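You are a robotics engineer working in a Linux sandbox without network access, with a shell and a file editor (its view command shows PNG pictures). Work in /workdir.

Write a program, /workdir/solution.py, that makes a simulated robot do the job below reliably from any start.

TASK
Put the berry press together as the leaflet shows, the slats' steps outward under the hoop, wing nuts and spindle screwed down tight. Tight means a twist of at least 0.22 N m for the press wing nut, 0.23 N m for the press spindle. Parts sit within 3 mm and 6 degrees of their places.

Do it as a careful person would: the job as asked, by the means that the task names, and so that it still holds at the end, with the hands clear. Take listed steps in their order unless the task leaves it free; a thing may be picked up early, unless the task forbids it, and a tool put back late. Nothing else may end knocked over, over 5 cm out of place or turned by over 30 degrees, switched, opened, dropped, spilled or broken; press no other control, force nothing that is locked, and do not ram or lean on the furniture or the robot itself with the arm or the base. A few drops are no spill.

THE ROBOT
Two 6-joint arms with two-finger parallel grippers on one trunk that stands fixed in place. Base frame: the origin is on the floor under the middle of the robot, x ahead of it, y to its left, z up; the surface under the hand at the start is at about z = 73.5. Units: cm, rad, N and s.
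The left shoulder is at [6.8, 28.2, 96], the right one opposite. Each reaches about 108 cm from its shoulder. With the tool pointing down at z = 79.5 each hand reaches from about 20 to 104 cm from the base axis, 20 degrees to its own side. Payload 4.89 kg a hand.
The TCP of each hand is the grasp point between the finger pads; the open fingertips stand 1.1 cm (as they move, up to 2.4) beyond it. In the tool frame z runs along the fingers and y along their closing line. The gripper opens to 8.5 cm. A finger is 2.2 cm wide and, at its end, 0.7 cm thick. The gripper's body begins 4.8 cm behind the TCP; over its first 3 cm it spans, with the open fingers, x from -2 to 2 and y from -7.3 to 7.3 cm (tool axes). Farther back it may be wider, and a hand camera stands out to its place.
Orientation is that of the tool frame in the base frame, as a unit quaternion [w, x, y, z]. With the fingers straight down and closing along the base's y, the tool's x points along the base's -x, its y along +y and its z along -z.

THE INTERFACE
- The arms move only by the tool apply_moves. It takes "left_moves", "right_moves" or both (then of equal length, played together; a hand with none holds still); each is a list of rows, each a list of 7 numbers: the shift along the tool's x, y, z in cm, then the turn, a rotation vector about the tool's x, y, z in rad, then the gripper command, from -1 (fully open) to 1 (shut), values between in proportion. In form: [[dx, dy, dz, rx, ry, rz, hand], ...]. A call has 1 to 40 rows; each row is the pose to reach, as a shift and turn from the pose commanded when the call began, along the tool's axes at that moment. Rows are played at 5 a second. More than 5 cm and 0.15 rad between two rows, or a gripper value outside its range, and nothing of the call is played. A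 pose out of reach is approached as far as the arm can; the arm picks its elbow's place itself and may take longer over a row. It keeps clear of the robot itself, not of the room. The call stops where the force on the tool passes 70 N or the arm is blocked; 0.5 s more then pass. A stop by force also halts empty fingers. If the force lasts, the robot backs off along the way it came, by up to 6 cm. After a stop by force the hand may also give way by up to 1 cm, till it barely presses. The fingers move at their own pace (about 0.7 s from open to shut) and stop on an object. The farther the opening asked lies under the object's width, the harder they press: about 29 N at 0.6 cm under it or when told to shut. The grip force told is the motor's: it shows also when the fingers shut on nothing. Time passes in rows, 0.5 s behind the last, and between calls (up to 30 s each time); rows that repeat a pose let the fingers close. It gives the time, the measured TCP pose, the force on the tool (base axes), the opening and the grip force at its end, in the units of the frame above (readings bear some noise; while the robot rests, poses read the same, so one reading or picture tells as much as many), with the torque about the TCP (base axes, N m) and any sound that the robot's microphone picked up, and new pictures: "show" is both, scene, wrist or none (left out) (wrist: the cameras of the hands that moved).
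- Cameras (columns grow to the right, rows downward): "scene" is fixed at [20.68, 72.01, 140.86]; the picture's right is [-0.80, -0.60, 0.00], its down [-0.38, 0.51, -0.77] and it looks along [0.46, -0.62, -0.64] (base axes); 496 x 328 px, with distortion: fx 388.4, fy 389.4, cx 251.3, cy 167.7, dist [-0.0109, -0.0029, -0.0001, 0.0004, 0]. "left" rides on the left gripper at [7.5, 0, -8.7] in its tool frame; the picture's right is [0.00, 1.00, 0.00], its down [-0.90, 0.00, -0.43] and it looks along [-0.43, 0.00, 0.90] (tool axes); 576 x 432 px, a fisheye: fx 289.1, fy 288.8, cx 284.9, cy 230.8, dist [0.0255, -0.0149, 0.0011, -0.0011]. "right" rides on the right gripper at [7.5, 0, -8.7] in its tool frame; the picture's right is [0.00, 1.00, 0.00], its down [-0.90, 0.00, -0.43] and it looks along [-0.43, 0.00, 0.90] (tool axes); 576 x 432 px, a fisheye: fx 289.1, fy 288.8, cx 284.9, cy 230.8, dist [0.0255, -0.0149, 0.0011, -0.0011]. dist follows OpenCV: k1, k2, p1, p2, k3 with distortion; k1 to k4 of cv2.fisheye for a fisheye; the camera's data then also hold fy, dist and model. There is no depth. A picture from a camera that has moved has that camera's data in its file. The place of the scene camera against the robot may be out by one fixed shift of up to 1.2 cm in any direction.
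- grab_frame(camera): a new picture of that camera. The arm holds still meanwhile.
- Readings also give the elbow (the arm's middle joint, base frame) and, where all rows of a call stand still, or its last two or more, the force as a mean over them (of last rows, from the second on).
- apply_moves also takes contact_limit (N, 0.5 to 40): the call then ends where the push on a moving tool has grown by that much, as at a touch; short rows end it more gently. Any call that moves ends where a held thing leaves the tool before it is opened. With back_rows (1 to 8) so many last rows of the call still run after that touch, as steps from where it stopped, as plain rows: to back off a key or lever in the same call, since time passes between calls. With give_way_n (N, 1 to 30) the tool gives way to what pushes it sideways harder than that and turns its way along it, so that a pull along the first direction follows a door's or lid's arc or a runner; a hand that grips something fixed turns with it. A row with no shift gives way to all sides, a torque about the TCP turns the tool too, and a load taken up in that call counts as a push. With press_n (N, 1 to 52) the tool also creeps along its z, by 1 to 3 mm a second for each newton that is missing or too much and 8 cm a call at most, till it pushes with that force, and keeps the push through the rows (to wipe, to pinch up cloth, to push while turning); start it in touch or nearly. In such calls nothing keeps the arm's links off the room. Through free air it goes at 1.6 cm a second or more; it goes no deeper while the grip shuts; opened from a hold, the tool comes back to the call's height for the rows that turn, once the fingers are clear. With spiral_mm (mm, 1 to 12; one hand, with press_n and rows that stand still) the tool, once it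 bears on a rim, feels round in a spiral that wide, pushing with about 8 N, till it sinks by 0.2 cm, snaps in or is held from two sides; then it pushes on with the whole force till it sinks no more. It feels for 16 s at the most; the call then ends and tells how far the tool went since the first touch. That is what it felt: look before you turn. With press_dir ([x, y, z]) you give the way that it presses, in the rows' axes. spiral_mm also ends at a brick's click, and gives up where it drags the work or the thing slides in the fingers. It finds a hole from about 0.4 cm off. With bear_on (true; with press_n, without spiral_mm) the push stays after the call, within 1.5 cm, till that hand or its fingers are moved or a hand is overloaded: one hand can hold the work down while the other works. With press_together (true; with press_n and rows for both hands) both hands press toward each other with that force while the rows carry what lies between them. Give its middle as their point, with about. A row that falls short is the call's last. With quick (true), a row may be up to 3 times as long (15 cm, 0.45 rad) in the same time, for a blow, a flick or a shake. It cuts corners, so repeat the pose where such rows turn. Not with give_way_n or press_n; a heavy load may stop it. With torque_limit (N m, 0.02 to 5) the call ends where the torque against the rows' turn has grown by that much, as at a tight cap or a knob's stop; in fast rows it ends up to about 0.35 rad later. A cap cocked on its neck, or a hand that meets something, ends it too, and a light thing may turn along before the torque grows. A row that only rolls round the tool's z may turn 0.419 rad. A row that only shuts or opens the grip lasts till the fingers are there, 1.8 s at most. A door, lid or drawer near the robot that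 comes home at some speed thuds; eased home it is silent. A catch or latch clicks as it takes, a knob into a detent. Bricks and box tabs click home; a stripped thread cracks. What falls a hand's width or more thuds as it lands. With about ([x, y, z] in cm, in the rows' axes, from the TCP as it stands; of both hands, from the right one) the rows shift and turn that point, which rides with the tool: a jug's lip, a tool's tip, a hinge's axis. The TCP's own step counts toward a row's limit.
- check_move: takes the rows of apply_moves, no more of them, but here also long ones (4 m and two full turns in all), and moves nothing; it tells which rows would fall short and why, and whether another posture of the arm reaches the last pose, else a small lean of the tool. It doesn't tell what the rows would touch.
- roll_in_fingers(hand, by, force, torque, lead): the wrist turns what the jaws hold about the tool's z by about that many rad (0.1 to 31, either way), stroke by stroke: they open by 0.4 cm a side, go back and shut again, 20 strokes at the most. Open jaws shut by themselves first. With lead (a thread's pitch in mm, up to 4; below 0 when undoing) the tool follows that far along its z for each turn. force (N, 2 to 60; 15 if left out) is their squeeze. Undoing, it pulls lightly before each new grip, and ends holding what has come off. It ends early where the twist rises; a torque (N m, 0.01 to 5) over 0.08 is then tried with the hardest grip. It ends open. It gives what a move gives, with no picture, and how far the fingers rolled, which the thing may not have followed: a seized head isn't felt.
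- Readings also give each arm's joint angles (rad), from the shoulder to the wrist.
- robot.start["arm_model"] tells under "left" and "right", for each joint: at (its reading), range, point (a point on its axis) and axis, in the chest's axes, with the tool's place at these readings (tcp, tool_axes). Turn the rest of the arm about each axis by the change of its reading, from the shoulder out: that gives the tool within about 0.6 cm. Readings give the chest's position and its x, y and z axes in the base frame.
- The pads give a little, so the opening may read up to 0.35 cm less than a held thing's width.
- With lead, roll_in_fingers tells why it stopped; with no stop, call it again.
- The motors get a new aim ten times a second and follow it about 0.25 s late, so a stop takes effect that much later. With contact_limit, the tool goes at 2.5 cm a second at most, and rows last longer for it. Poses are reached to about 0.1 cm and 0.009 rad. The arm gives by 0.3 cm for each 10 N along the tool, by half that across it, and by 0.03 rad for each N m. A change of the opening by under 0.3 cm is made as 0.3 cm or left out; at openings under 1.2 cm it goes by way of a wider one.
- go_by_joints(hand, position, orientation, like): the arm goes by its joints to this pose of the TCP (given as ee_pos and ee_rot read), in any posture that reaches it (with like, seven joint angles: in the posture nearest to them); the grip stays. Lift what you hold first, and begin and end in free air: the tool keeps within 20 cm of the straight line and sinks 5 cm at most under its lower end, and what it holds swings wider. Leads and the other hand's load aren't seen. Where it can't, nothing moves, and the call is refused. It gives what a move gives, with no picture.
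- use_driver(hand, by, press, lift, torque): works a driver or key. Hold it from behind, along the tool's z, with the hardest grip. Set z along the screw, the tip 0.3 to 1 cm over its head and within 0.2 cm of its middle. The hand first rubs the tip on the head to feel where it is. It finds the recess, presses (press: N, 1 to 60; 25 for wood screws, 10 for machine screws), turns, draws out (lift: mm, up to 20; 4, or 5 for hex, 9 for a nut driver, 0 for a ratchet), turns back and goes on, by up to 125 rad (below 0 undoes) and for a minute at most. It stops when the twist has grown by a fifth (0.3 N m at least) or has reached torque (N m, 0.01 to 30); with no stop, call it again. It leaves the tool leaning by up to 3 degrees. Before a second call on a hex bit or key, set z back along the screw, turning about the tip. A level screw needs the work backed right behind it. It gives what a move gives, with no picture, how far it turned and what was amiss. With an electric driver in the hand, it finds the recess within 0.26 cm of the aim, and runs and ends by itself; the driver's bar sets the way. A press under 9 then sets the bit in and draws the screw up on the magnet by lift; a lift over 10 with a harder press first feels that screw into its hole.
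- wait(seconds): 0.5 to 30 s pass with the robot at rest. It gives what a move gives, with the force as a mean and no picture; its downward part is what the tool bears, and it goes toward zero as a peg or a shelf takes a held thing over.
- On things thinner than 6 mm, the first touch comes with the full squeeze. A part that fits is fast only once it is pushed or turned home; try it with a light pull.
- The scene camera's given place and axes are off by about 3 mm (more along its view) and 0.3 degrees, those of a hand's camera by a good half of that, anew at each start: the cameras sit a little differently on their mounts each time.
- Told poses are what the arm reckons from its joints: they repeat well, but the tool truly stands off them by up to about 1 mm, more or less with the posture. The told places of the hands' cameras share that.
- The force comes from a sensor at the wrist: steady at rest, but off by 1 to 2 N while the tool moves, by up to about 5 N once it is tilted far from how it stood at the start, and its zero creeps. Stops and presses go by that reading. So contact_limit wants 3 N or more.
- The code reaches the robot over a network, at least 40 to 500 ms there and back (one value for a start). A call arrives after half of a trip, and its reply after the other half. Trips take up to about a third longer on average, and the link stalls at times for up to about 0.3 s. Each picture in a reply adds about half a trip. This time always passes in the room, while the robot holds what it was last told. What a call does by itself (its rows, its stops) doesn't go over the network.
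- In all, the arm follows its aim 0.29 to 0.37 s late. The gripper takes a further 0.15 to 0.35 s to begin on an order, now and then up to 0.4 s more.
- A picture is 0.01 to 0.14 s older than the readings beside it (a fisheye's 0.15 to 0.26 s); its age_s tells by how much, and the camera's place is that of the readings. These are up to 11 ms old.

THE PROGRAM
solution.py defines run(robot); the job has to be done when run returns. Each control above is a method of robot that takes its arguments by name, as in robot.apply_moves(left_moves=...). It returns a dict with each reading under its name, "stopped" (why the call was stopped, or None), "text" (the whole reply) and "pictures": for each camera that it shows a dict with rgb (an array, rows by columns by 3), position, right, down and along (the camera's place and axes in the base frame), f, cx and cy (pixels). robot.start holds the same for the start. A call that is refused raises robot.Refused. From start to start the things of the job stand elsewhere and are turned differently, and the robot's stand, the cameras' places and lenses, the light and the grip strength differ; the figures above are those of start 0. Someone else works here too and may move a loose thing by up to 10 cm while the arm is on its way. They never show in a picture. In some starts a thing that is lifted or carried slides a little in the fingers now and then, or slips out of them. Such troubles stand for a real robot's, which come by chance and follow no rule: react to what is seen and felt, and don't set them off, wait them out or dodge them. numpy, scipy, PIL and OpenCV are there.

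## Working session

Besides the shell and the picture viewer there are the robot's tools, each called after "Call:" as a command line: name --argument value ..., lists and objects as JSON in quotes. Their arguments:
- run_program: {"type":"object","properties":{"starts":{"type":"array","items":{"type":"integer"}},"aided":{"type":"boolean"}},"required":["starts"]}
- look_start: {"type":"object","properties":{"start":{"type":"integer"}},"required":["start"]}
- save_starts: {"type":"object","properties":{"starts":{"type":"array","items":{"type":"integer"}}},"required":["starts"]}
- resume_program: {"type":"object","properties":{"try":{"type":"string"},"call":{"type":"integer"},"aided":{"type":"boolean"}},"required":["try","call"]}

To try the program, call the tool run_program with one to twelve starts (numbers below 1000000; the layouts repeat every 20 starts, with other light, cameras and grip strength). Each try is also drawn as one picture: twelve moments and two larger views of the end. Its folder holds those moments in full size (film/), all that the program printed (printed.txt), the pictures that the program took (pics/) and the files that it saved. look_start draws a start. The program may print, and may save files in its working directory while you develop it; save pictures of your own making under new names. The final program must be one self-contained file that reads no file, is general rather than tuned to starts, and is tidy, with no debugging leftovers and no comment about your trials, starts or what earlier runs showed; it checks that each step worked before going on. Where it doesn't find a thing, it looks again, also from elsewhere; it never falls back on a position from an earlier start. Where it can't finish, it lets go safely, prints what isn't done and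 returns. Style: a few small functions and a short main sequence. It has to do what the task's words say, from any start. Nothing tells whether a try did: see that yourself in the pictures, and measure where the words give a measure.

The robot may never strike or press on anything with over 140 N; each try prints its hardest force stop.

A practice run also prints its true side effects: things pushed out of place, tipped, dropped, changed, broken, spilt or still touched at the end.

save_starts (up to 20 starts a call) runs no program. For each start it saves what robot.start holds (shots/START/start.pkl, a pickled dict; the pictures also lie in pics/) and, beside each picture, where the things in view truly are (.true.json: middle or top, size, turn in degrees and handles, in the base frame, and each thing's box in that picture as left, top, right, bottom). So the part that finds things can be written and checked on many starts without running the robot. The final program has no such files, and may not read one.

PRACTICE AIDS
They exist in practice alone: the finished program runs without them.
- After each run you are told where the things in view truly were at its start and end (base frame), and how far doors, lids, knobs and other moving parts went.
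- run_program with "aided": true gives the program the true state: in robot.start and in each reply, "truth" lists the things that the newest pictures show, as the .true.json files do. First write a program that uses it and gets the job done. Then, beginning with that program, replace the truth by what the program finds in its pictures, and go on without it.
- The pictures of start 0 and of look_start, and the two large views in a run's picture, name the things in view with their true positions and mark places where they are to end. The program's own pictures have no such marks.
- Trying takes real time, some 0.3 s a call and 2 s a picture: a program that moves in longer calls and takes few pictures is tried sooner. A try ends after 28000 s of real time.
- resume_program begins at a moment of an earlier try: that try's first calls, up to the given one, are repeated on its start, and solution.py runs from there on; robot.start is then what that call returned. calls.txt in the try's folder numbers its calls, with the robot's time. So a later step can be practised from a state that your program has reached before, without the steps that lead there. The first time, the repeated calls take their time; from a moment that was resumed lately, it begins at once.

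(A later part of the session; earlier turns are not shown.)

```bash
cd /workdir && cat src/a_geom.py src/b_parts.py src/c_vision.py
```

```text
"""Puts the berry press together in the leaflet's order.

Every part has a small solid model. Its edges are fitted to the hand cameras' pictures to find
the part, to measure how it sits in the fingers, and to check it in its place.
Units are cm, rad and N; a pose is a 4 x 4 matrix in the robot's base frame.
"""
import copy

import cv2
import numpy as np
from scipy.spatial.transform import Rotation

PI = np.pi
X, Y, Z = np.eye(3)


class Trouble(Exception):
    """A step did not work."""


# ---------------------------------------------------------------- poses

def pose(shift=(0, 0, 0), turn=(0, 0, 0)):
    matrix = np.eye(4)
    matrix[:3, :3] = Rotation.from_rotvec(np.array(turn, float)).as_matrix()
    matrix[:3, 3] = shift
    return matrix


def inv(frame):
    return np.linalg.inv(frame)


def put(frame, points):
    return np.asarray(points, float) @ frame[:3, :3].T + frame[:3, 3]


def moved(frame, shift=(0, 0, 0), turn=(0, 0, 0)):
    """The frame shifted, and turned about its own origin, along the base's axes."""
    matrix = pose(turn=turn) @ frame
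    matrix[:3, 3] = frame[:3, 3] + shift
    return matrix


def at_height(frame, z):
    return moved(frame, Z * (z - frame[2, 3]))


def offset(start, end):
    """The shift and the turn, along the base's axes, that lead from one pose to another."""
    turn = Rotation.from_matrix(end[:3, :3] @ start[:3, :3].T).as_rotvec()
    return np.r_[end[:3, 3] - start[:3, 3], turn]


def norm(vectors):
    return np.linalg.norm(vectors, axis=-1)


def unit(vectors):
    return vectors / (norm(vectors)[..., None] + 1e-12)


def wrap(angle, period=2 * PI):
    return (angle + period / 2) % period - period / 2


def yaw_of(frame):
    return np.arctan2(frame[1, 0], frame[0, 0])


def lean_of(frame):
    return np.arccos(np.clip(frame[2, 2], -1, 1))


# ---------------------------------------------------------------- solid models

def ring(radius, corners=24):
    """A regular polygon whose sides lie at this distance from its middle."""
    angles = (np.arange(corners) + 0.5) * 2 * PI / corners
    return np.c_[np.cos(angles), np.sin(angles)] * radius / np.cos(PI / corners)


def rect(x0, x1, y0, y1):
    return np.array([[x0, y0], [x1, y0], [x1, y1], [x0, y1]], float)


class Prism:
    """A convex outline (anticlockwise) drawn out from z0 to z1; without z1, the mouth of a hole.

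    Each edge sample holds its place, its direction (as long as its weight) and the normals of the
    two faces beside it.
    """

    def __init__(self, outline, z0, z1=None, frame=np.eye(4), gap=0.3):
        outline = np.asarray(outline, float)
        low = np.c_[outline, np.full(len(outline), z0)]
        high = low if z1 is None else low + Z * (z1 - z0)
        sides = unit(np.cross(np.roll(low, -1, 0) - low, Z))
        edges = []
        for i, side in enumerate(sides):
            j = (i + 1) % len(sides)
            edges.append((high[i], high[j], Z, Z if z1 is None else side, True))
            if z1 is not None:
                edges.append((low[i], low[j], -Z, side, True))
                edges.append((low[i], high[i], sides[i - 1], side, len(sides) <= 12))
        samples, sharp = [], []
        for a, b, first, second, is_sharp in edges:
            count = max(1, int(round(norm(b - a) / gap)))
            piece = (b - a) / count
            samples += [[a + piece * (k + 0.5), piece / gap, first, second] for k in range(count)]
            sharp += [is_sharp] * count
        self.samples = np.array(samples) @ frame[:3, :3].T
        self.samples[:, 0] += frame[:3, 3]
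        self.sharp = np.array(sharp)
        normals = np.vstack([sides, -Z, Z]) @ frame[:3, :3].T
        anchors = put(frame, np.vstack([low, low[0], high[0]]))
        self.planes = None if z1 is None else (normals, np.sum(normals * anchors, 1))


class Shape:
    """A body made of prisms."""

    def __init__(self, *prisms):
        self.samples = np.vstack([p.samples for p in prisms])
        self.sharp = np.concatenate([p.sharp for p in prisms])
        self.solids = [p.planes for p in prisms if p.planes]
        self.points = self.samples[:, 0]
        self.heart = (self.points.min(0) + self.points.max(0)) / 2

    def hides(self, frame, eye, points):
        """Which points the body covers, seen from the eye."""
        eye, points = put(inv(frame), eye), put(inv(frame), points)
        hidden = np.zeros(len(points), bool)
        for normals, levels in self.solids:
            rate = (eye - points) @ normals.T + 1e-9
            reach = (levels - 0.02 - points @ normals.T) / rate
            hidden |= np.where(rate < 0, reach, 0).max(1, initial=0) < np.where(rate > 0, reach, 1).min(1, initial=1)
        return hidden

    def distance(self, frame, points):
        """About how far each point lies outside the body."""
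        points = put(inv(frame), points)
        return np.min([(points @ normals.T - levels).max(1) for normals, levels in self.solids], 0)

    def edges(self, frame, eye):
        """Places and directions of the edge samples that face the eye."""
        sight = put(inv(frame), eye) - self.samples[:, 0]
        first, second = (np.sum(sight * self.samples[:, k], 1) > 0 for k in (2, 3))
        chosen = self.samples[(first ^ second) | (first & self.sharp)]
        points = put(frame, chosen[:, 0])
        free = ~self.hides(frame, eye, points)
        return points[free], chosen[free, 1] @ frame[:3, :3].T


def gap_to(bodies, points):
    """The least distance from the points to any of the bodies, which are (shape, pose) pairs."""
    return min((shape.distance(frame, points).min() for shape, frame in bodies), default=99.0)


def tip_reach(opening):
    """How far the fingertips stand beyond the TCP."""
    return np.interp(opening, [0, 1.2, 2.8, 4, 5, 6, 7, 8.5], [2.42, 2.45, 2.4, 2.3, 2.15, 1.95, 1.68, 1.13])


def hand_shape(opening):
    """The gripper with its camera, in the tool frame."""
    w, tip = opening / 2, tip_reach(opening)
    sideways = pose(turn=unit(np.ones(3)) * 2 * PI / 3)
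    link = [[0.4, -9], [7.3, -9], [w + 3.4, tip - 4.6], [w + 1.4, tip - 3.8], [w - 0.1, tip - 3.8]]
    prisms = [Prism(rect(-2.1, 2.1, -3, 3), -9, -4.5, gap=1), Prism(rect(-6, 9.5, -3, 3), -16, -9.4, gap=1)]
    for side in (sideways, pose(turn=Z * PI) @ sideways):
        prisms += [Prism(rect(w, w + 0.7, tip - 3.9, tip), -1.1, 1.1, side),
                   Prism(rect(w, w + 1.35, tip - 3.9, tip - 0.6), -0.8, 0.8, side),
                   Prism(link, -1.9, 1.9, side, gap=0.5)]
    return Shape(*prisms)


# ---------------------------------------------------------------- the kit

RED, YELLOW, BLACK = range(3)


def grips(point, width, headings, pitches=(0,), cost=0.0):
    """Ways to hold a part: the tool's pose in the part's frame, the part's width there, a cost.
    The point lies 0.9 cm behind the fingertips; the tool's x and the camera lie toward the heading."""
    return [(pose(point, Z * heading) @ pose(turn=Y * pitch) @ pose(turn=X * PI) @ pose(Z * (0.9 - tip_reach(width))),
             width, cost + 4 * abs(pitch)) for heading in headings for pitch in pitches]


def collar_grips(heading, pitch):
    """Grips on the spindle's collar, slanting over its handle, with the camera on either side."""
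    [(tool, width, cost)] = grips([0, 0, 5.03], 2.5, [heading], [pitch])
    return [(tool @ pose([0.35, 0, -0.2]) @ turn, width, cost) for turn in around(2)]


def both_ways(*angles):
    return [sign * angle for angle in angles for sign in (1, -1)]


def around(count):
    return [pose(turn=Z * k * 2 * PI / count) for k in range(count)]


def lying(turn, middle, height):
    """A part's pose when it is turned over, with this point of its axis at this height over the mat."""
    return pose(Z * height, turn) @ pose(-Z * middle)


class Part:
    """A kind of part. Its frame has its origin at its foot, with z up when it is in its place.

    spots are points on it with their colours; turns tells in how many turns about z it looks alike;
    holds are the grips for fitting it, spare_holds those that only serve to stand it up or shift it;
    rests are its poses as it is laid out, falls its other ones on a level top; lead is its thread's pitch.
    """

    def __init__(self, name, prisms, spots, turns, holds=(), spare_holds=(), rests=(np.eye(4),), falls=(), lead=0):
        self.name, self.shape, self.spots, self.turns = name, Shape(*prisms), spots, turns
        self.holds, self.spare_holds, self.rests, self.falls, self.lead = holds, spare_holds, rests, falls, lead

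    def alike(self, frame):
        return [frame @ turn for turn in around(self.turns)]

    def either_end(self, frame):
        """The pose and, for a lying slat or pillar, that with its ends swapped."""
        swaps = self in (SLAT, PILLAR) and lean_of(frame) > 1
        return [frame, frame @ pose(2 * self.shape.heart, X * PI)] if swaps else [frame]


def base_prisms():
    floor = Prism(ring(5.78, 8), 2.7, 4.05)
    floor.planes = Prism(ring(5.78, 8), 2.5, 3.88).planes
    slots = [Prism(rect(4.05, 5.23, -1.455, 1.455), 3.9, frame=turn) for turn in around(8)]
    rods = [Prism(ring(0.37, 16), 2.5, 16.15, turn @ pose(Y * 8.8)) for turn in around(2)]
    return [Prism(rect(-7.76, 7.76, -11.42, 11.42), 0, 2.5, gap=0.6), floor, *slots, *rods,
            Prism(rect(-10, -6.8, -1.1, 1.1), 2.5, 3.2, gap=0.6)]


UPRIGHT = pose(turn=X * PI / 2)
SIDE = np.tan(PI / 8)
ALONG, ACROSS = (0, PI), (PI / 2, -PI / 2)

BASE = Part("base", base_prisms(), [([x, y, 4], RED) for x in (-2.5, 0, 2.5) for y in (-2.5, 0, 2.5)], 2)
SLAT = Part(
    "slat",
    [Prism(rect(-0.55, 0.55, 0, 6.97), -1.4, 1.4, UPRIGHT, 0.15),
     Prism([[-0.55, 6.9], [0.25, 6.9], [0.25, 7.9], [-0.07, 8.5], [-0.55, 8.5]], -1.4, 1.4, UPRIGHT, 0.15)],
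    [([-0.3, y, z], YELLOW) for y in (-1, 0, 1) for z in (8.3, 4)], 1,
    holds=grips([0, 0, 6.6], 1.1, ACROSS, (0, 0.3)) + grips([-0.1, 0, 6.9], 2.8, ALONG, (0, 0.3), 0.7),
    spare_holds=[hold for width, headings in ((2.8, ALONG), (1.1, ACROSS))
                 for heights, pitches, cost in (((6.3,), (0.7, 0.95), 0), ((7.6, 4.6), (0.7, 0.95), 1),
                                                ((4.25,), (PI / 2,), 0), ((1.5, 6.5), (PI / 2,), 1))
                 for z in heights for hold in grips([0, 0, z], width, headings, both_ways(*pitches), cost)],
    falls=[lying(-Y * PI / 2, 4.25, 0.55), lying(X * PI / 2, 4.25, 1.4)])
HOOP = Part(
    "hoop",
    [Prism([[4.97, -4.97 * SIDE], [5.4, -5.4 * SIDE], [5.4, 5.4 * SIDE], [4.97, 4.97 * SIDE]], 0, 1.35, turn)
     for turn in around(8)] + [Prism(rect(5.2, 7.98, -0.6, 0.6), 0.08, 1.3, turn) for turn in around(2)],
    [(put(turn, [5.18, 0, 1.2]), BLACK) for turn in around(8)] + [([x, 0, 1.2], BLACK) for x in (-7, 7)], 2,
    holds=grips([6.9, 0, 1.05], 1.2, (PI,)) + grips([6.9, 0, 1.05], 1.2, (0,), cost=3),
    rests=[pose(Z * 0.55)], falls=[np.eye(4)])
PLUNGER = Part(
    "plunger", [Prism(ring(3.8, 48), 0, 1.05), Prism(ring(1.05), 1, 6.15)], [([0, 0, 6], RED), ([0, 0, 3], RED)], 12,
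    holds=grips([0, 0, 5.0], 2.1, (0,), (0, 0.3)), spare_holds=grips([0, 0, 5.0], 2.1, (0,), both_ways(1.05, 1.3)),
    falls=[lying(Y * 2.065, 3, 2.42)])
PILLAR = Part(
    "pillar", [Prism(ring(1.07), 0, 10), Prism(ring(0.42, 16), 10)],
    [(put(turn, [0.6, 0, z]), RED) for turn, z in zip(around(8), (1, 4, 7, 2, 5, 8, 3, 6))], 12,
    holds=grips([0, 0, 8.2], 2.15, (0,), (0, 0.3, *both_ways(0.8))),
    spare_holds=grips([0, 0, 7], 2.15, (0,), both_ways(1.0)) + grips([0, 0, 5], 2.15, (0,), (PI / 2,)),
    falls=[lying(Y * PI / 2, 5, 1.07)])
BEAM = Part(
    "beam",
    [Prism(rect(-11, 11, -1.7, 1.7), 0, 1.97, gap=0.5), Prism(ring(1.47), 1.9, 2.8), Prism(ring(0.745), 2.8),
     *[Prism(ring(0.465, 16), 1.97, frame=turn @ pose(X * 8.8)) for turn in around(2)]],
    [([x, 0, 2], YELLOW) for x in (-6, -3, 3, 6)] + [([x, 0, 2], BLACK) for x in (-8.8, 0, 8.8)], 2,
    holds=grips([0, 0, 1.1], 3.4, (0,)) + grips([0, 0, 1.4], 3.4, (0,), (0.35,)),
    rests=[pose(Z * 0.7)], falls=[np.eye(4)])
NUT = Part(
    "wing nut",
    [Prism(ring(0.88), 0, 1.08), Prism(ring(0.39, 16), 1.08),
     *[Prism([[0.8, 0.35], [1.85, 0.8], [2.08, 1.4], [1.88, 2.1], [1.3, 2.1], [0.75, 1.05]], -0.23, 0.23,
             turn @ UPRIGHT, 0.15) for turn in around(2)]],
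    [([0, 0, 1], BLACK)] + [([x, y, 1], YELLOW) for x, y in ((0, 0.65), (0, -0.65), (1.4, 0), (-1.4, 0))], 2,
    holds=grips([0, 0, 1.25], 1.8, (0,)), spare_holds=grips([0, 0, 1.4], 4.15, (PI / 2,), (0, *both_ways(1.35, 2.14))),
    falls=[lying(X * PI / 2, 1, 0.88), lying(X * 2.14, 1, 0.78)], lead=0.125)
SPINDLE = Part(
    "spindle",
    [Prism(ring(0.5), 0, 2.8), Prism(ring(0.67), 2.78, 4.85), Prism(ring(1.25), 4.76, 5.3),
     Prism(ring(0.8), 5.2, 8.2), Prism(ring(0.53), -3.42, 3.42, pose(Z * 7.4, Y * PI / 2))],
    [([x, 0, 7.4], RED) for x in (-2.8, -1.5, 0, 1.5, 2.8)] + [([0, 0, z], RED) for z in (5, 6)], 2,
    holds=grips([0, 0, 7.3], 1.6, (0,)),
    spare_holds=[hold for heading in ACROSS for roll in (0, 0.25, -0.25) for pitch in (0.9, 1.15, 1.4)
                 for hold in collar_grips(heading + roll, pitch)]
    + [hold for z, width, cost in ((3.2, 1.34, 0), (1.5, 1, 2))
       for hold in grips([0, 0, z], width, np.add(PI / 2, (0, 0.25, -0.25)), both_ways(PI / 2), cost)],
    rests=[lying(X * (PI / 2 + rise), 7.4, z) for rise, z in ((-0.05, 0.7), (0.17, 0.6), (0.45, 0.1))],
    falls=[lying(X * (PI / 2 + 0.145), 7.4, 0.92), lying(X * (PI / 2 - 0.16), 7.4, 1.6), np.eye(4)], lead=0.6)
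CUP = Part("spindle's cup", [Prism(ring(1.02, 4), 0, 2.5), Prism(ring(0.61, 4), 2.5, gap=0.15)],
           [([0, 0, 2.5], BLACK)], 4)

# What the slats and the pillars stand in at first, and the leaflet on its stand.
STANDS = {SLAT: Shape(Prism(rect(-1, 1, -1.85, 1.85), 0, 1.2)), PILLAR: Shape(Prism(ring(0.35, 8), 0, 2.5))}
LEAFLET = Shape(Prism([[0, 0], [20, 0], [20, 37]], -21.1, 21.1, UPRIGHT, 1.5))

# The leaflet's steps: the part, its place on the base, and how far it is let down into that.
STEPS = [*[(SLAT, around(8)[k] @ pose([4.64, 0, 2.7]), 1.4) for k in (6, 2, 7, 0, 1, 5, 3, 4)],
         (HOOP, pose(Z * 9.67), 1.55),
         (PLUNGER, pose(Z * 4.05), 7.2),
         *[(PILLAR, pose([0, y, 2.5]), 13.7) for y in (8.8, -8.8)],
         (BEAM, pose(Z * 12.5, Z * PI / 2), 3.7),
         *[(NUT, pose([0, y, 14.5]), 1.7) for y in (8.8, -8.8)],
         (SPINDLE, pose(Z * 10.54), 4.76)]
HOOP_STEP = 8


# ---------------------------------------------------------------- seeing

GRAIN = 7.0


class View:
    """A picture of a hand camera, with the camera's pose and the hand that blocks part of it."""

    def __init__(self, picture, tool, opening, mount):
        self.rgb = cv2.GaussianBlur(picture["rgb"].astype(np.float32), (0, 0), 0.6)
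        self.focal = np.array([picture["f"], picture["fy"]])
        self.centre = np.array([picture["cx"], picture["cy"]])
        self.dist = np.r_[1, picture["dist"]][::-1]
        self.told = pose(picture["position"])
        axes = np.array([picture["right"], picture["down"], picture["along"]]).T
        self.told[:3, :3] = Rotation.from_matrix(axes).as_matrix()
        self.tool, self.hand, self.mount = tool, hand_shape(opening), mount
        self.earlier, self.gain, self.glare = None, 1.0, max(1, np.median(self.rgb.max(-1)) / 135)

    def since(self, earlier):
        """This view, set against an earlier one from the same place."""
        view = copy.copy(self)
        view.earlier, view.gain = earlier, np.median((self.rgb + 1) / (earlier.rgb + 1), (0, 1))
        return view

    @property
    def camera(self):
        return self.told @ pose(self.mount[:3], self.mount[3:])

    def pixels(self, points):
        local = put(inv(self.camera), points)
        angle = np.arctan2(norm(local[..., :2]), local[..., 2])
        radius = angle * np.polyval(self.dist, np.minimum(angle, 1.4) ** 2)
        return unit(local[..., :2]) * radius[..., None] * self.focal + self.centre

    def colours(self, pixels):
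        pixels = np.ascontiguousarray(pixels, np.float32)
        flat = cv2.remap(self.rgb, pixels.reshape(len(pixels), -1, 2), None, cv2.INTER_LINEAR)
        return flat.reshape(*pixels.shape[:-1], 3)

    def novelty(self, points):
        """From 0 to 1, how surely each point looks different than in the earlier view; without one, 1."""
        if self.earlier is None:
            return np.ones(points.shape[:-1], np.float32)
        now, then = (view.colours(view.pixels(points)) for view in (self, self.earlier))
        return np.clip(norm(now - self.gain * then) / (1.5 * GRAIN) - 1, 0, 1)

    def paints(self, points):
        """From 0 to 1, how surely each point is new and red, new and yellow, and new and black."""
        red, green, blue = rgb = np.moveaxis(self.colours(self.pixels(points)), -1, 0)
        return self.novelty(points) * np.clip([6 * (red - green - 1.6 * (green - blue)) / (red + 15),
                                               6 * (green - blue) / (green + 15) + np.maximum(red - 200, 0) / 40,
                                               (95 - rgb.max(0) / self.glare) / 45], 0, 1)

    def shows(self, points, blockers=()):
        pixels = self.pixels(points)
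        seen = np.all((pixels > 4) & (pixels < np.array(self.rgb.shape[1::-1]) - 5), 1)
        seen &= norm((pixels - self.centre) / self.focal) < 1.04
        for shape, frame in [(self.hand, self.tool), *blockers]:
            seen[seen] = ~shape.hides(frame, self.camera[:3, 3], points[seen])
        return seen

    def match(self, shape, frame, reach, blockers=()):
        """For each visible edge sample: its place, its normal in the picture, and the distance
        (pixels) and the weight of the likeliest edge along that normal."""
        points, directions = shape.edges(frame, self.camera[:3, 3])
        seen = self.shows(points, blockers)
        points, directions = points[seen], directions[seen]
        if not len(points):
            return points, np.zeros((0, 2)), np.zeros(0), np.zeros(0)
        pixels = self.pixels(points)
        along = unit(self.pixels(points + 0.01 * directions) - pixels)
        normals = along[:, ::-1] * [1, -1]
        steps = np.arange(-reach - 1.5, reach + 1.6, 0.5)
        line = pixels[:, None] + steps[:, None] * normals[:, None]
        profile = sum(self.colours(line + k * along[:, None]) for k in (-1.2, 0, 1.2)) / 3
        slope = norm(profile[:, 3:] - profile[:, :-3]) / 1.5
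        steps = (steps[3:] + steps[:-3])[1:-1] / 2
        before, here, after = slope[:, :-2], slope[:, 1:-1], slope[:, 2:]
        peaks = np.where((here >= before) & (here > after), here, 0)
        best = np.arange(len(points)), np.argmax(peaks * np.exp(-(steps / reach) ** 2), 1)
        bend = np.minimum(before[best] - 2 * here[best] + after[best], -1e-6)
        shift = np.clip(0.25 * (before[best] - after[best]) / bend, -0.25, 0.25)
        trust = peaks[best] ** 2 / (peaks[best] ** 2 + GRAIN ** 2)
        return points, normals, steps[best[1]] + shift, trust * norm(directions) / norm(directions).mean()


def edge_equations(view, shape, frame, pivot, reach, blockers=()):
    """How the edges' misses change as the body moves about the pivot, and as the camera moves."""
    points, normals, misses, weights = view.match(shape, frame, reach, blockers)
    pixels, columns = view.pixels(points), []
    rates = np.stack([np.sum((view.pixels(points + 0.01 * axis) - pixels) * normals, 1) / 0.01
                      for axis in (X, Y, Z)], 1)
    for axes, sign in ((pivot, 1), (view.camera, -1)):
        columns += [sign * rates @ axes[:3, :3], sign * np.cross(points - axes[:3, 3], rates) @ axes[:3, :3]]
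    return np.hstack(columns), misses, weights


def robust_step(equations, state, slack, reach):
    """A least-squares step that ignores stray edges; also gives the share of edges that agree."""
    rows, misses, weights = (np.concatenate(column) for column in zip(*equations))
    rows, step, stiffness = rows[:, :len(state)], np.zeros(len(state)), np.diag(4 / np.square(slack))
    for scale in (reach, reach / 2, reach / 3, reach / 4):
        weighted = rows.T * weights / (1 + ((misses - rows @ step) / scale) ** 2) ** 2
        step = np.linalg.solve(weighted @ rows + stiffness, weighted @ misses - stiffness @ state)
    agreeing = weights * np.exp(-((misses - rows @ step) / 1.2) ** 2)
    return state + step, agreeing.sum() / (len(agreeing) + 5)


def fit(shape, guess, views, slack, blockers=(), pivot=None, retries=0):
    """Moves a model from the guess onto its edges in the views; gives the pose and a score.
    slack tells how far it may be shifted along, and turned about, each axis of the pivot.
    Retries start anew from poses round the best one so far."""
    if pivot is None:
        pivot = pose(put(guess, shape.heart))

    def placed(state):
        return pivot @ pose(state[:3], state[3:]) @ inv(pivot) @ guess

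    def settle(state):
        for reach in (6, 4, 3, 2, 2):
            equations = [edge_equations(view, shape, placed(state), pivot @ pose(state[:3]), reach, blockers)
                         for view in views]
            state, score = robust_step(equations, state, slack, reach)
        return state, score

    state, score = settle(np.zeros(6))
    hops = [hop for hop, room in zip(np.diag([0.45] * 3 + [0.14] * 3), slack) if room > hop.sum() / 2]
    for _ in range(retries if hops else 0):
        other, better = max((settle(state + sign * hop) for hop in hops for sign in (1, -1)), key=lambda s: s[1])
        if better < score + 0.02:
            break
        state, score = other, better
    return placed(state), score


def fit_mount(views, guess):
    """Finds how the camera sits on the hand, from views of the base and of the open finger pads."""
    pads = Shape(*[Prism(rect(-1.12, 1.12, 4.25, 4.915), tip_reach(8.5) - 3.75, tip_reach(8.5), turn, 0.1)
                   for turn in around(2)])
    frame, state = guess, np.r_[np.zeros(6), views[0].mount]
    for reach in (10, 8, 6, 4, 3, 2, 2):
        equations = [edge_equations(view, BASE.shape, frame, frame, reach) for view in views]
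        for view in views if reach < 6 else ():
            rows, misses, weights = edge_equations(view, pads, view.tool, view.tool, 2 * reach)
            equations.append((rows * np.repeat([0, 1], 6), misses, weights / 4))
        state, score = robust_step(equations, state, [2, 2, 2, 1e-4, 1e-4, 0.3] + [0.3] * 3 + [0.005] * 3, reach)
        frame, views[0].mount[:] = guess @ pose(state[:3], state[3:6]), state[6:]
    return frame, score
```

```bash
cd /workdir && cat src/d_find.py src/e_arm.py src/f_bench.py
```

```text
CELL = 0.2
LEVEL, ASLANT = [1, 1, 0.03, 0.005, 0.005, 0.3], [1, 1, 0.6, 0.15, 0.15, 0.3]


def top_map(view, corner, size, z):
    """The view laid out on a level plane: paints, edge directions (as doubled angles), visibility."""
    x, y = np.mgrid[:size[0], :size[1]] * CELL
    points = np.stack([x + corner[0], y + corner[1], np.full(size, z)], -1)
    rgb = view.colours(view.pixels(points))
    coarse = points[::4, ::4]
    seen = view.shows(coarse.reshape(-1, 3)).reshape(coarse.shape[:2]).astype(np.float32)
    dx, dy = np.gradient(rgb, axis=(0, 1))
    lines = np.stack([(dy * dy - dx * dx).sum(-1), -2 * (dx * dy).sum(-1)], -1)
    lines = cv2.GaussianBlur(lines / (norm(lines)[..., None] + 14 ** 2), (0, 0), 0.7)
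    return view.paints(points), lines.astype(np.float32), cv2.resize(seen, size[::-1])


def gathered(image, points, weights):
    """At each cell, the weighted mean of the image over a pattern of points round that cell."""
    cells = np.round(points[:, :2] / CELL).astype(int)
    half = np.abs(cells).max(0)
    kernel = np.zeros(2 * half + 1, np.float32)
    np.add.at(kernel, tuple((cells + half).T), weights)
    return cv2.filter2D(image, -1, kernel, borderType=cv2.BORDER_CONSTANT)


def is_apart(part, frame, others):
    """Whether the part could lie there without being inside one of the other bodies."""
    return (gap_to(others, put(frame, [part.shape.heart])) > 0.3
            and gap_to(others, put(frame, part.shape.points[::9])) > -0.6)


def likeness(part, rest, views, corner, size):
    """At each cell, how well the resting part's outline from above and its colours show, and at what turn."""
    points, directions = part.shape.edges(rest, np.array([0.01, 0.02, 500]))
    spots = put(rest, [spot for spot, _ in part.spots])
    heights = np.r_[points[:, 2], spots[:, 2]]
    layers = np.round((heights - heights.max()) / 0.9)
    lines, paints = {}, {}
    for layer in set(layers):
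        maps = [top_map(view, corner, size, corner[2] + heights[layers == layer].mean()) for view in views]
        cover = np.maximum(sum(seen for *_, seen in maps), 1)
        lines[layer] = sum(found * (seen / cover)[..., None] for _, found, seen in maps)
        paints[layer] = sum(found * seen / cover for found, _, seen in maps)
    best, best_yaw = np.zeros(size, np.float32), np.zeros(size)
    turns = part.turns if lean_of(rest) < 0.1 else 1
    for yaw in np.arange(0, 2 * PI / turns, min(0.26, 1.0 / norm(points[:, :2]).max())):
        turn, outline, paint = pose(turn=Z * yaw), 0, 0
        doubled = (put(turn, directions) @ [1, 1j, 0]) ** 2 / norm(directions) / norm(directions).sum()
        for layer in set(layers[:len(points)]):
            chosen = layers[:len(points)] == layer
            for k, weights in enumerate((doubled.real, doubled.imag)):
                outline += gathered(lines[layer][..., k], put(turn, points[chosen]), weights[chosen])
        for spot, layer, (_, colour) in zip(put(turn, spots), layers[len(points):], part.spots):
            paint += np.roll(paints[layer][colour], -np.round(spot[:2] / CELL).astype(int), (0, 1))
        score = outline * (paint / len(spots)) ** 2
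        best_yaw[score > best] = yaw
        best = np.maximum(best, score)
    return best, best_yaw


def likely_poses(part, rest, area, others):
    """Where in the area the resting part shows best."""
    views, middle, extent = area
    corner, size = middle - [*extent, 0], tuple(int(2 * e / CELL) for e in extent)
    best, best_yaw = likeness(part, rest, views, corner, size)
    peaks = np.argwhere((best == cv2.dilate(best, np.ones((5, 5)))) & (best > 0.03))
    frames = [pose(corner + [*(peak * CELL), 0], Z * best_yaw[tuple(peak)]) @ rest
              for peak in peaks[np.argsort(-best[tuple(peaks.T)])[:150]]]
    return [frame for frame in frames if is_apart(part, frame, others)]


def colour_share(part, frame, views, blockers=()):
    """The share of the part's visible spots that have their colour, and are new."""
    spots, shares = put(frame, [spot for spot, _ in part.spots]), []
    for view in views:
        found = zip(part.spots, view.paints(spots).T, view.shows(spots, blockers))
        shares += [paint[colour] for (_, colour), paint, seen in found if seen]
    return np.mean(shares) if shares else 0.0


def weakest_share(part, frame, views, blockers):
    """The share of the part's edges that show, in the direction where that is least."""
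    shown, whole = np.zeros((2, 2)), 2 * np.eye(2)
    for view in views:
        rows, misses, weights = edge_equations(view, part.shape, frame, np.eye(4), 2, blockers)
        normals = unit(rows[:, :2])
        shown += normals.T * weights * np.exp(-(misses / 1.2) ** 2) @ normals
        whole += normals.T @ normals
    return np.linalg.eigvals(np.linalg.solve(whole, shown)).real.min()


def ranked(fits):
    return sorted(fits, key=lambda entry: -entry[1])


def likeliest(fits):
    return ranked(fits)[0]


def locate(part, guess, views, blockers=(), retries=0):
    """The part's pose near a guess, and a score from its edges and colours. What stands on its foot is
    taken to stand level unless it clearly leans. A slat is tried each way round."""
    stands = lean_of(guess) < 0.03 and part not in (HOOP, BEAM, SPINDLE)
    slack = LEVEL if stands else ASLANT
    frame, score = fit(part.shape, guess, views, slack, blockers, retries=retries)
    if stands and retries:
        leaning, better = fit(part.shape, frame, views, ASLANT, blockers, retries=retries)
        if better > score + 0.12 and lean_of(leaning) > 0.08:
            frame, score, slack = leaning, better, ASLANT
    if part is SLAT:
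        turns = around(8 if retries and lean_of(frame) > 1 else 2)
        fits = ranked(fit(part.shape, end @ turn, views, slack, blockers)
                      for end in part.either_end(frame) for turn in turns)
        frame, score = likeliest(fits + [fit(part.shape, first, views, slack, blockers, retries=1)
                                         for first, _ in fits[:4] if retries])
    score = min(score, weakest_share(part, frame, views, blockers) + 0.15)
    return frame, score * colour_share(part, frame, views, blockers)


def detect(part, rests, area, count=1, others=()):
    """Places clear of the other bodies where the part shows in one of these resting poses, as (pose, score),
    the best first. The area is given by its views, its middle and its half sides."""
    views, kept, heart = area[0], [], part.shape.heart
    guesses = [guess for rest in rests for guess in likely_poses(part, rest, area, others)[:1 + 4 * count]]
    for frame, score in ranked(locate(part, guess, views, others) for guess in guesses):
        if score > 0.2 and len(kept) <= count and all(norm(put(frame, heart) - put(k, heart)) > 2.2 for k, _ in kept):
            frame, score = locate(part, frame, views, others, retries=3)
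            kept.append((frame, score * is_apart(part, frame, others)))
    return ranked(kept)


# ---------------------------------------------------------------- the arms

OPEN = 8.5
DOWN = pose(turn=Y * PI)
FULL_STRETCH, FULL_ROLL = 80.8, 2.95


class Arm:
    """One arm with its gripper and camera. aim is the pose last commanded, tool the one measured."""

    def __init__(self, robot, side):
        self.robot, self.side = robot, side
        model = robot.start["arm_model"][side]
        points = np.array(model["point"])
        self.shoulder = points[0] + robot.start["chest position"]
        self.sidestep = (model["tcp"] - points[0]) @ model["axis"][1]
        self.mount, self.width, self.load = np.zeros(6), OPEN, None
        self.read(robot.start)
        self.aim = self.tool

    def read(self, reply):
        w, *xyz = reply[f"{self.side}_ee_rot"]
        self.tool = pose(reply[f"{self.side}_ee_pos"], Rotation.from_quat([*xyz, w]).as_rotvec())
        self.opening = reply[f"{self.side}_opening"]
        self.force = np.array(reply[f"{self.side}_contact_force"])
        self.moment = np.array(reply[f"{self.side}_moment"])

    def posture(self, position, axis):
        """The axis of the wrist's middle joint, and how far the arm is stretched."""
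        wrist = position - 24.2 * axis - self.shoulder
        heading = np.arctan2(wrist[1], wrist[0]) - np.arcsin(np.clip(self.sidestep / norm(wrist[:2]), -1, 1))
        across = np.array([-np.sin(heading), np.cos(heading), 0])
        ahead = unit(np.cross(axis, across))
        return ahead, norm(wrist - 10 * ahead - self.sidestep * across)

    def strain(self, tool):
        """0 for an easy pose, rising toward the arm's limits, infinite beyond them."""
        stretch = self.posture(tool[:3, 3], tool[:3, 2])[1]
        sideways = abs(np.cross(Z, unit((tool[:3, 3] - self.shoulder) * [1, 1, 0])) @ tool[:3, 2])
        across = abs(put(tool, -Z * 24.2)[1] - self.shoulder[1])
        roll = abs(self.roll(tool))
        if not 22 < stretch < FULL_STRETCH or roll > FULL_ROLL or sideways > 0.8 or across > 76:
            return np.inf
        return max(0, stretch - 78.5) * 0.5 + max(0, roll - 2.4) * 2 + 0.05 * roll

    def roll(self, tool):
        """The last joint's angle at this pose."""
        ahead = self.posture(tool[:3, 3], tool[:3, 2])[0]
        return np.arctan2(-tool[:3, 1] @ ahead, -tool[:3, 0] @ ahead)

    def rolled(self, position, axis, roll):
        """The tool's pose with this place and direction, and the last joint at this angle."""
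        ahead, tool = self.posture(position, axis)[0], pose(position)
        tool[:3, :3] = np.array([-ahead, np.cross(ahead, axis), axis]).T
        return tool @ pose(turn=-Z * roll)

    def line(self, start, end, pace=4.5):
        """Poses along a straight line, near enough for rows; the last joint stays within its range."""
        a, b = (np.r_[tool[:3, 3], tool[:3, 2], self.roll(tool)] for tool in (start, end))
        count = 1
        while True:
            path = [self.rolled(v[:3], unit(v[3:6]), v[6]) for v in np.linspace(a, b, count + 1)]
            steps = np.array([offset(*pair) for pair in zip(path, path[1:])])
            excess = max(norm(steps[:, :3]).max() / pace, norm(steps[:, 3:]).max() / 0.145)
            if excess <= 1:
                return path[1:]
            count = int(count * excess) + 1

    def play(self, path, **limits):
        """Moves along the poses; gives why the move was stopped, or None."""
        for first in range(0, len(path), 40):
            piece, hand = path[first:first + 40], 1 - 2 * self.width / OPEN
            rows = [[*map(float, offset(np.eye(4), inv(self.aim) @ tool)), float(hand)] for tool in piece]
            reply = self.robot.apply_moves(**{f"{self.side}_moves": rows}, **limits)
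            self.read(reply)
            stop, creeps = reply["stopped"], "press_n" in limits
            if not stop and "out of reach" in reply["text"] and norm(offset(self.tool, piece[-1])) > 0.5:
                stop = "fell short of its goal"
            self.aim = self.tool if stop or creeps else piece[-1]
            if self.load and self.opening < 0.3:
                name, self.load = self.load.part.name, None
                raise Trouble(f"the {name} slipped out of the fingers")
            if stop:
                return stop
        return None

    def move(self, *goals, pace=4.5, settle=0, **limits):
        """Goes to each goal in turn, in straight lines."""
        path = [self.aim]
        for goal in goals:
            path += self.line(path[-1], goal, pace) + [goal]
        return self.play(path[1:-1] + path[-1:] * settle, **limits)

    def trim(self):
        """Takes over the measured place where the hand, at rest in free air, stands off its aim."""
        if norm(offset(self.aim, self.tool)[:3]) > 0.15:
            self.play([self.aim] * 3)
        lag = offset(self.aim, self.tool)[:3]
        if norm(lag) > 0.15:
            self.aim = moved(self.aim, lag)

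    def twist(self, angle, sink=0.0, pace=0.4, axis=None, **limits):
        """Turns the hand clockwise about an upright axis, which is its own if none is given."""
        pivot = pose(self.aim[:3, 3] if axis is None else axis)
        return self.play([pivot @ pose(-Z * sink * share, -Z * angle * share) @ inv(pivot) @ self.aim
                          for share in np.linspace(0, 1, int(abs(angle) / pace) + 2)[1:]], **limits)

    def grip(self, width):
        if abs(width - self.width) > 0.05:
            self.width = float(np.clip(width, 0, OPEN))
            self.play([self.aim] * 3)

    def look(self):
        picture = self.robot.grab_frame(camera=self.side)["pictures"][self.side]
        return View(picture, self.tool, self.opening, self.mount)


# ---------------------------------------------------------------- the bench

SURE = 0.4
WRIST = Shape(Prism(ring(4, 12), -26, -8, gap=1), Prism(rect(5.5, 11, -2.5, 2.5), -12.5, -7.8, gap=0.7),
              Prism(rect(-6, -3, -2.5, 2.5), -12.7, -7.6, gap=0.7))
FINGERTIPS = np.c_[rect(-1.1, 1.1, -5, 5), np.full(4, 2.45)]
MAT_MIDDLE, MAT_HALF = np.array([[-4.5, 0], [16.5, 44]])


class Thing:
    """A part with its pose (on the bench, or in the tool frame while it is held) and its close views."""

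    def __init__(self, part, frame):
        self.part, self.frame, self.views = part, frame, []


class Bench:
    """Both arms and all that is known: the base's pose (mat is its first one), the pose on the base of
    each step's part once it is fitted, the loose things, their stands, and where a pick has failed."""

    def __init__(self, robot):
        self.arms = [Arm(robot, "left"), Arm(robot, "right")]
        self.base, self.mat, self.fitted, self.vain_searches = None, None, {}, 0
        self.loose, self.stands, self.first_areas, self.begun = [], [], [], set()
        self.false_finds, self.failed_grips = [], []

    def open_steps(self):
        return [step for step in range(len(STEPS)) if step not in self.fitted]

    def press(self):
        return [(BASE.shape, self.base)] + [(STEPS[step][0].shape, self.base @ place)
                                            for step, place in self.fitted.items()]

    def bodies(self, but=None):
        return self.press() + [(thing.part.shape, thing.frame) for thing in self.loose if thing is not but]

    def floor_under(self, points):
        """The height of the mat, or of the table beside it, under each point."""
        return self.mat[2, 3] - 0.9 * np.any(abs(put(inv(self.mat), points)[:, :2] - MAT_MIDDLE) > MAT_HALF + 0.3, 1)

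    def raised(self, tool, load=None):
        """The pose, lifted if need be till the hand and its load pass over everything."""
        ceiling = max(put(frame, shape.points)[:, 2].max() for shape, frame in self.press()) + 1.2
        points = [FINGERTIPS, WRIST.points] + ([put(load.frame, load.part.shape.points)] if load else [])
        return moved(tool, Z * max(0, ceiling - put(tool, np.vstack(points))[:, 2].min()))

    def clearance(self, tool, opening, bodies):
        """The least gap between the hand and the bodies, here and on the way down to here."""
        gaps = [9.0]
        near = [body for body in bodies + self.stands if body[0].distance(body[1], put(tool, [[0, 0, -6]]))[0] < 16]
        for shape in (hand_shape(opening), WRIST) if near else ():
            others = np.vstack([put(frame, other.points[::2]) for other, frame in near])
            gaps.append(gap_to(near, put(tool, shape.points[::3])))
            gaps += [shape.distance(moved(tool, Z * rise), others).min() for rise in (0, 3, 6)]
        return min(gaps)

    def pose_cost(self, arm, tool, opening, load, bodies):
        """How awkward it is to bring the hand down to this pose; infinite where it can't be done."""
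        cost = max(arm.strain(tool), arm.strain(self.raised(tool, load)))
        wrist = put(tool, -Z * 24.2) - 10 * arm.posture(tool[:3, 3], tool[:3, 2])[0]
        if cost == np.inf or min(wrist[2] - 8, put(tool, WRIST.points)[:, 2].min()) < self.base[2, 3] + 1:
            return np.inf
        gap = self.clearance(tool, opening, bodies)
        return cost + 3 * lean_of(tool @ DOWN) ** 2 + 4 * max(0, 0.8 - gap) + 100 * max(0, 0.1 - gap)

    def travel(self, arm, goal):
        """Takes the hand up, across and down to the goal, with the other arm out of the way."""
        for other in self.arms:
            if other is not arm:
                self.park(other)
        self.cross(arm, goal)

    def park(self, arm):
        rest = pose(arm.shoulder * [1, 1.4, 1] + [35, 0, 10]) @ DOWN
        if norm(offset(arm.aim, rest)) > 1:
            self.cross(arm, rest)

    def cross(self, arm, goal):
        up, over = self.raised(arm.aim, arm.load), self.raised(goal, arm.load)
        level = [self.raised(tool, arm.load) for tool in arm.line(up, over, 4)]
        stop = arm.play(arm.line(arm.aim, up) + [up] + level + [over] + arm.line(over, goal, 3) + [goal])
        if stop:
            raise Trouble(f"the {arm.side} arm {stop}")
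        arm.trim()

    def look_from(self, arm, point, roll=0.0):
        """A view with the open hand over the point, or as near to it as the arm reaches."""
        while arm.posture(point, -Z)[1] > 78:
            point = point + unit((arm.shoulder - point) * [1, 1, 0])
        arm.width = OPEN
        self.travel(arm, arm.rolled(point, -Z, roll))
        return arm.look()

    def nearer_arm(self, point):
        return min(self.arms, key=lambda arm: norm(point - arm.shoulder))

    def find_base(self):
        """Finds the base from where the hands are, else from other places high over the table."""
        middle = np.array([66, 0, 74.4])
        for shift in (None, 0, -12, 12):
            for arm in self.arms if shift is not None else ():
                arm.move(at_height(arm.aim, 110), pose([58 + shift, 0.45 * arm.shoulder[1], 110]) @ DOWN, settle=1)
            found = detect(BASE, BASE.rests, ([arm.look() for arm in self.arms], middle, (28, 32)))
            DBG('find base', [round(float(s), 2) for _, s in found])
            if found and found[0][1] > 0.42:
                self.base = pose(found[0][0][:3, 3], Z * wrap(yaw_of(found[0][0]), PI))
                return
        raise Trouble("the base was not found")

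    def calibrate(self, arm):
        """Measures the camera's mount, and the base with it, from views at four turns of the wrist."""
        for height in (22, 25, 28):
            views = [self.look_from(arm, put(self.base, Z * height), roll) for roll in (-2.3, -0.75, 0.75, 2.3)]
            arm.mount[:] = 0
            frame, score = fit_mount(views, locate(BASE, self.base, views, retries=2)[0])
            DBG('calibrated', arm.side, arm.mount, frame, score)
            if score > 0.5:
                self.base = pose(frame[:3, 3], Z * yaw_of(frame))
                return
        raise Trouble(f"the {arm.side} camera could not be calibrated")

    def find_leaflet(self, views):
        """The pose of the leaflet, which stands behind the mat."""
        guesses = [self.mat @ pose([x, y, -0.9], Z * yaw)
                   for x in np.arange(14.5, 19) for y in range(-6, 8, 2) for yaw in np.linspace(-0.1, 0.1, 5)]
        return likeliest(fit(LEAFLET, guess, views, LEVEL, self.press(), guess) for guess in guesses)[0]

    def view_press(self):
        """Looks down on the press from three sides, and measures the base there; gives that area."""
        arm = self.nearer_arm(self.mat[:3, 3])
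        views = [self.look_from(arm, put(self.mat, Z * 25), roll) for roll in (-2.1, 0, 2.1)]
        if not self.refresh_base(views, arm):
            self.find_base()
            self.refresh_base(views, arm)
        return views, self.mat[:3, 3], (20, 20)

    def view_mat(self):
        """Looks over both halves of the mat, after each vain search from other places; gives the two areas."""
        shift = put(pose(turn=Z * 2.4 * self.vain_searches), X * 3 * self.vain_searches)
        return [([self.look_from(arm, put(self.mat, shift + [x, side * y, 25]), side * roll)
                  for x, y, roll in ((-9, 20, 0), (-2, 28, 2.6), (6, 37, 0))],
                 put(self.mat, [-4.5, side * 28, 0]), (30, 38)) for arm, side in zip(self.arms, (1, -1))]

    def changes(self, area, index=0):
        """The views of the press's area (or of a half of the mat), set against those from the start."""
        return [view.since(first) for view, first in zip(area[0], self.first_areas[index][0])]

    def perched(self, part, views):
        """Fits of the part as it would stand on the way down into an open place."""
        slips = [pose(turn=Z * yaw) for yaw in np.arange(0, PI, 0.3 if part.lead else PI)]
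        slips += [pose(put(turn, X * 0.7), put(turn, Y * 0.1)) for turn in around(8) if part is HOOP]
        guesses = [[self.base @ moved(place, Z * height) @ slip for slip in slips for height in np.arange(0, depth, 0.7)]
                   for other, place, depth in (STEPS[step] for step in self.open_steps()) if other is part]
        firsts = [likeliest(fit(part.shape, guess, views, ASLANT, self.press()) for guess in group) for group in guesses]
        return [locate(part, frame, views, self.press(), retries=3) for frame, _ in firsts]

    def strays(self, part, areas):
        """Fits of the part where it has come to lie since the start: on the press, the mat or the table."""
        found = self.perched(part, self.changes(areas[0]))
        for index, levels in enumerate(((0, 2.6, 4) + (14.5,) * (part is NUT), (0, -0.9), (0, -0.9))):
            views, (_, middle, extent) = self.changes(areas[index], index), areas[index]
            for level in levels:
                found += detect(part, [*part.rests, *part.falls], (views, middle + Z * level, extent), 1, self.bodies())
        return found

    def adopt(self, part, found, count, least):
        """Notes the best fits as loose things, minding where picks have failed; gives how many are still missing."""
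        for frame, score in ranked((frame, score - 0.1 * sum(norm(put(frame, part.shape.heart) - miss) < 2
                                                             for miss in self.false_finds)) for frame, score in found):
            if count and score > least and is_apart(part, frame, self.bodies()[len(self.press()):]):
                DBG('   at', part.name, inv(self.base) @ frame, score) if least == SURE else None
                self.loose.append(Thing(part, frame))
                count -= 1
        return count

    def survey(self, areas):
        """Finds the parts that are still to be fitted, the large ones first."""
        wanted = [STEPS[step][0] for step in self.open_steps()] + [CUP]
        self.loose = []
        for part in filter(wanted.count, (BEAM, HOOP, PLUNGER, PILLAR, SPINDLE, NUT, SLAT, CUP)):
            count, extent = wanted.count(part), np.add((16, 28), 3 * self.vain_searches)
            found = [entry for views, middle, _ in areas[1:]
                     for entry in detect(part, part.rests, (views, middle, extent), count, self.bodies())]
            DBG('survey', part.name, sorted([round(float(s), 2) for _, s in found])[::-1][:count + 2])
            count = self.adopt(part, found, count, 0.55)
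            if count and part is not CUP and areas is not self.first_areas:
                found += self.strays(part, areas)
                DBG('strays', part.name, sorted([round(float(s), 2) for _, s in found])[::-1][:wanted.count(part) + 5])
            self.adopt(part, found, count, SURE)
        for thing in self.loose:
            if lean_of(thing.frame) > 0.08 and areas is not self.first_areas:
                thing.views += min(areas, key=lambda area: norm(area[1] - thing.frame[:3, 3]))[0]
        self.vain_searches = 0 if any(thing.part is wanted[0] for thing in self.loose) else self.vain_searches + 1

    def refresh_base(self, views, arm):
        """Measures the base anew in views from close by; tells whether it shows there."""
        held = [(arm.load.part.shape, arm.tool @ arm.load.frame)] if arm.load else []
        for retries in (0, 6):
            frame, score = fit(BASE.shape, self.base, views, [0.5, 0.5, 0.001, 1e-4, 1e-4, 0.05],
                               self.bodies()[1:] + held, retries=retries)
            DBG('  base', offset(self.base, frame), score)
            if score > 0.4:
                self.base = frame
                return True
        return False
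```

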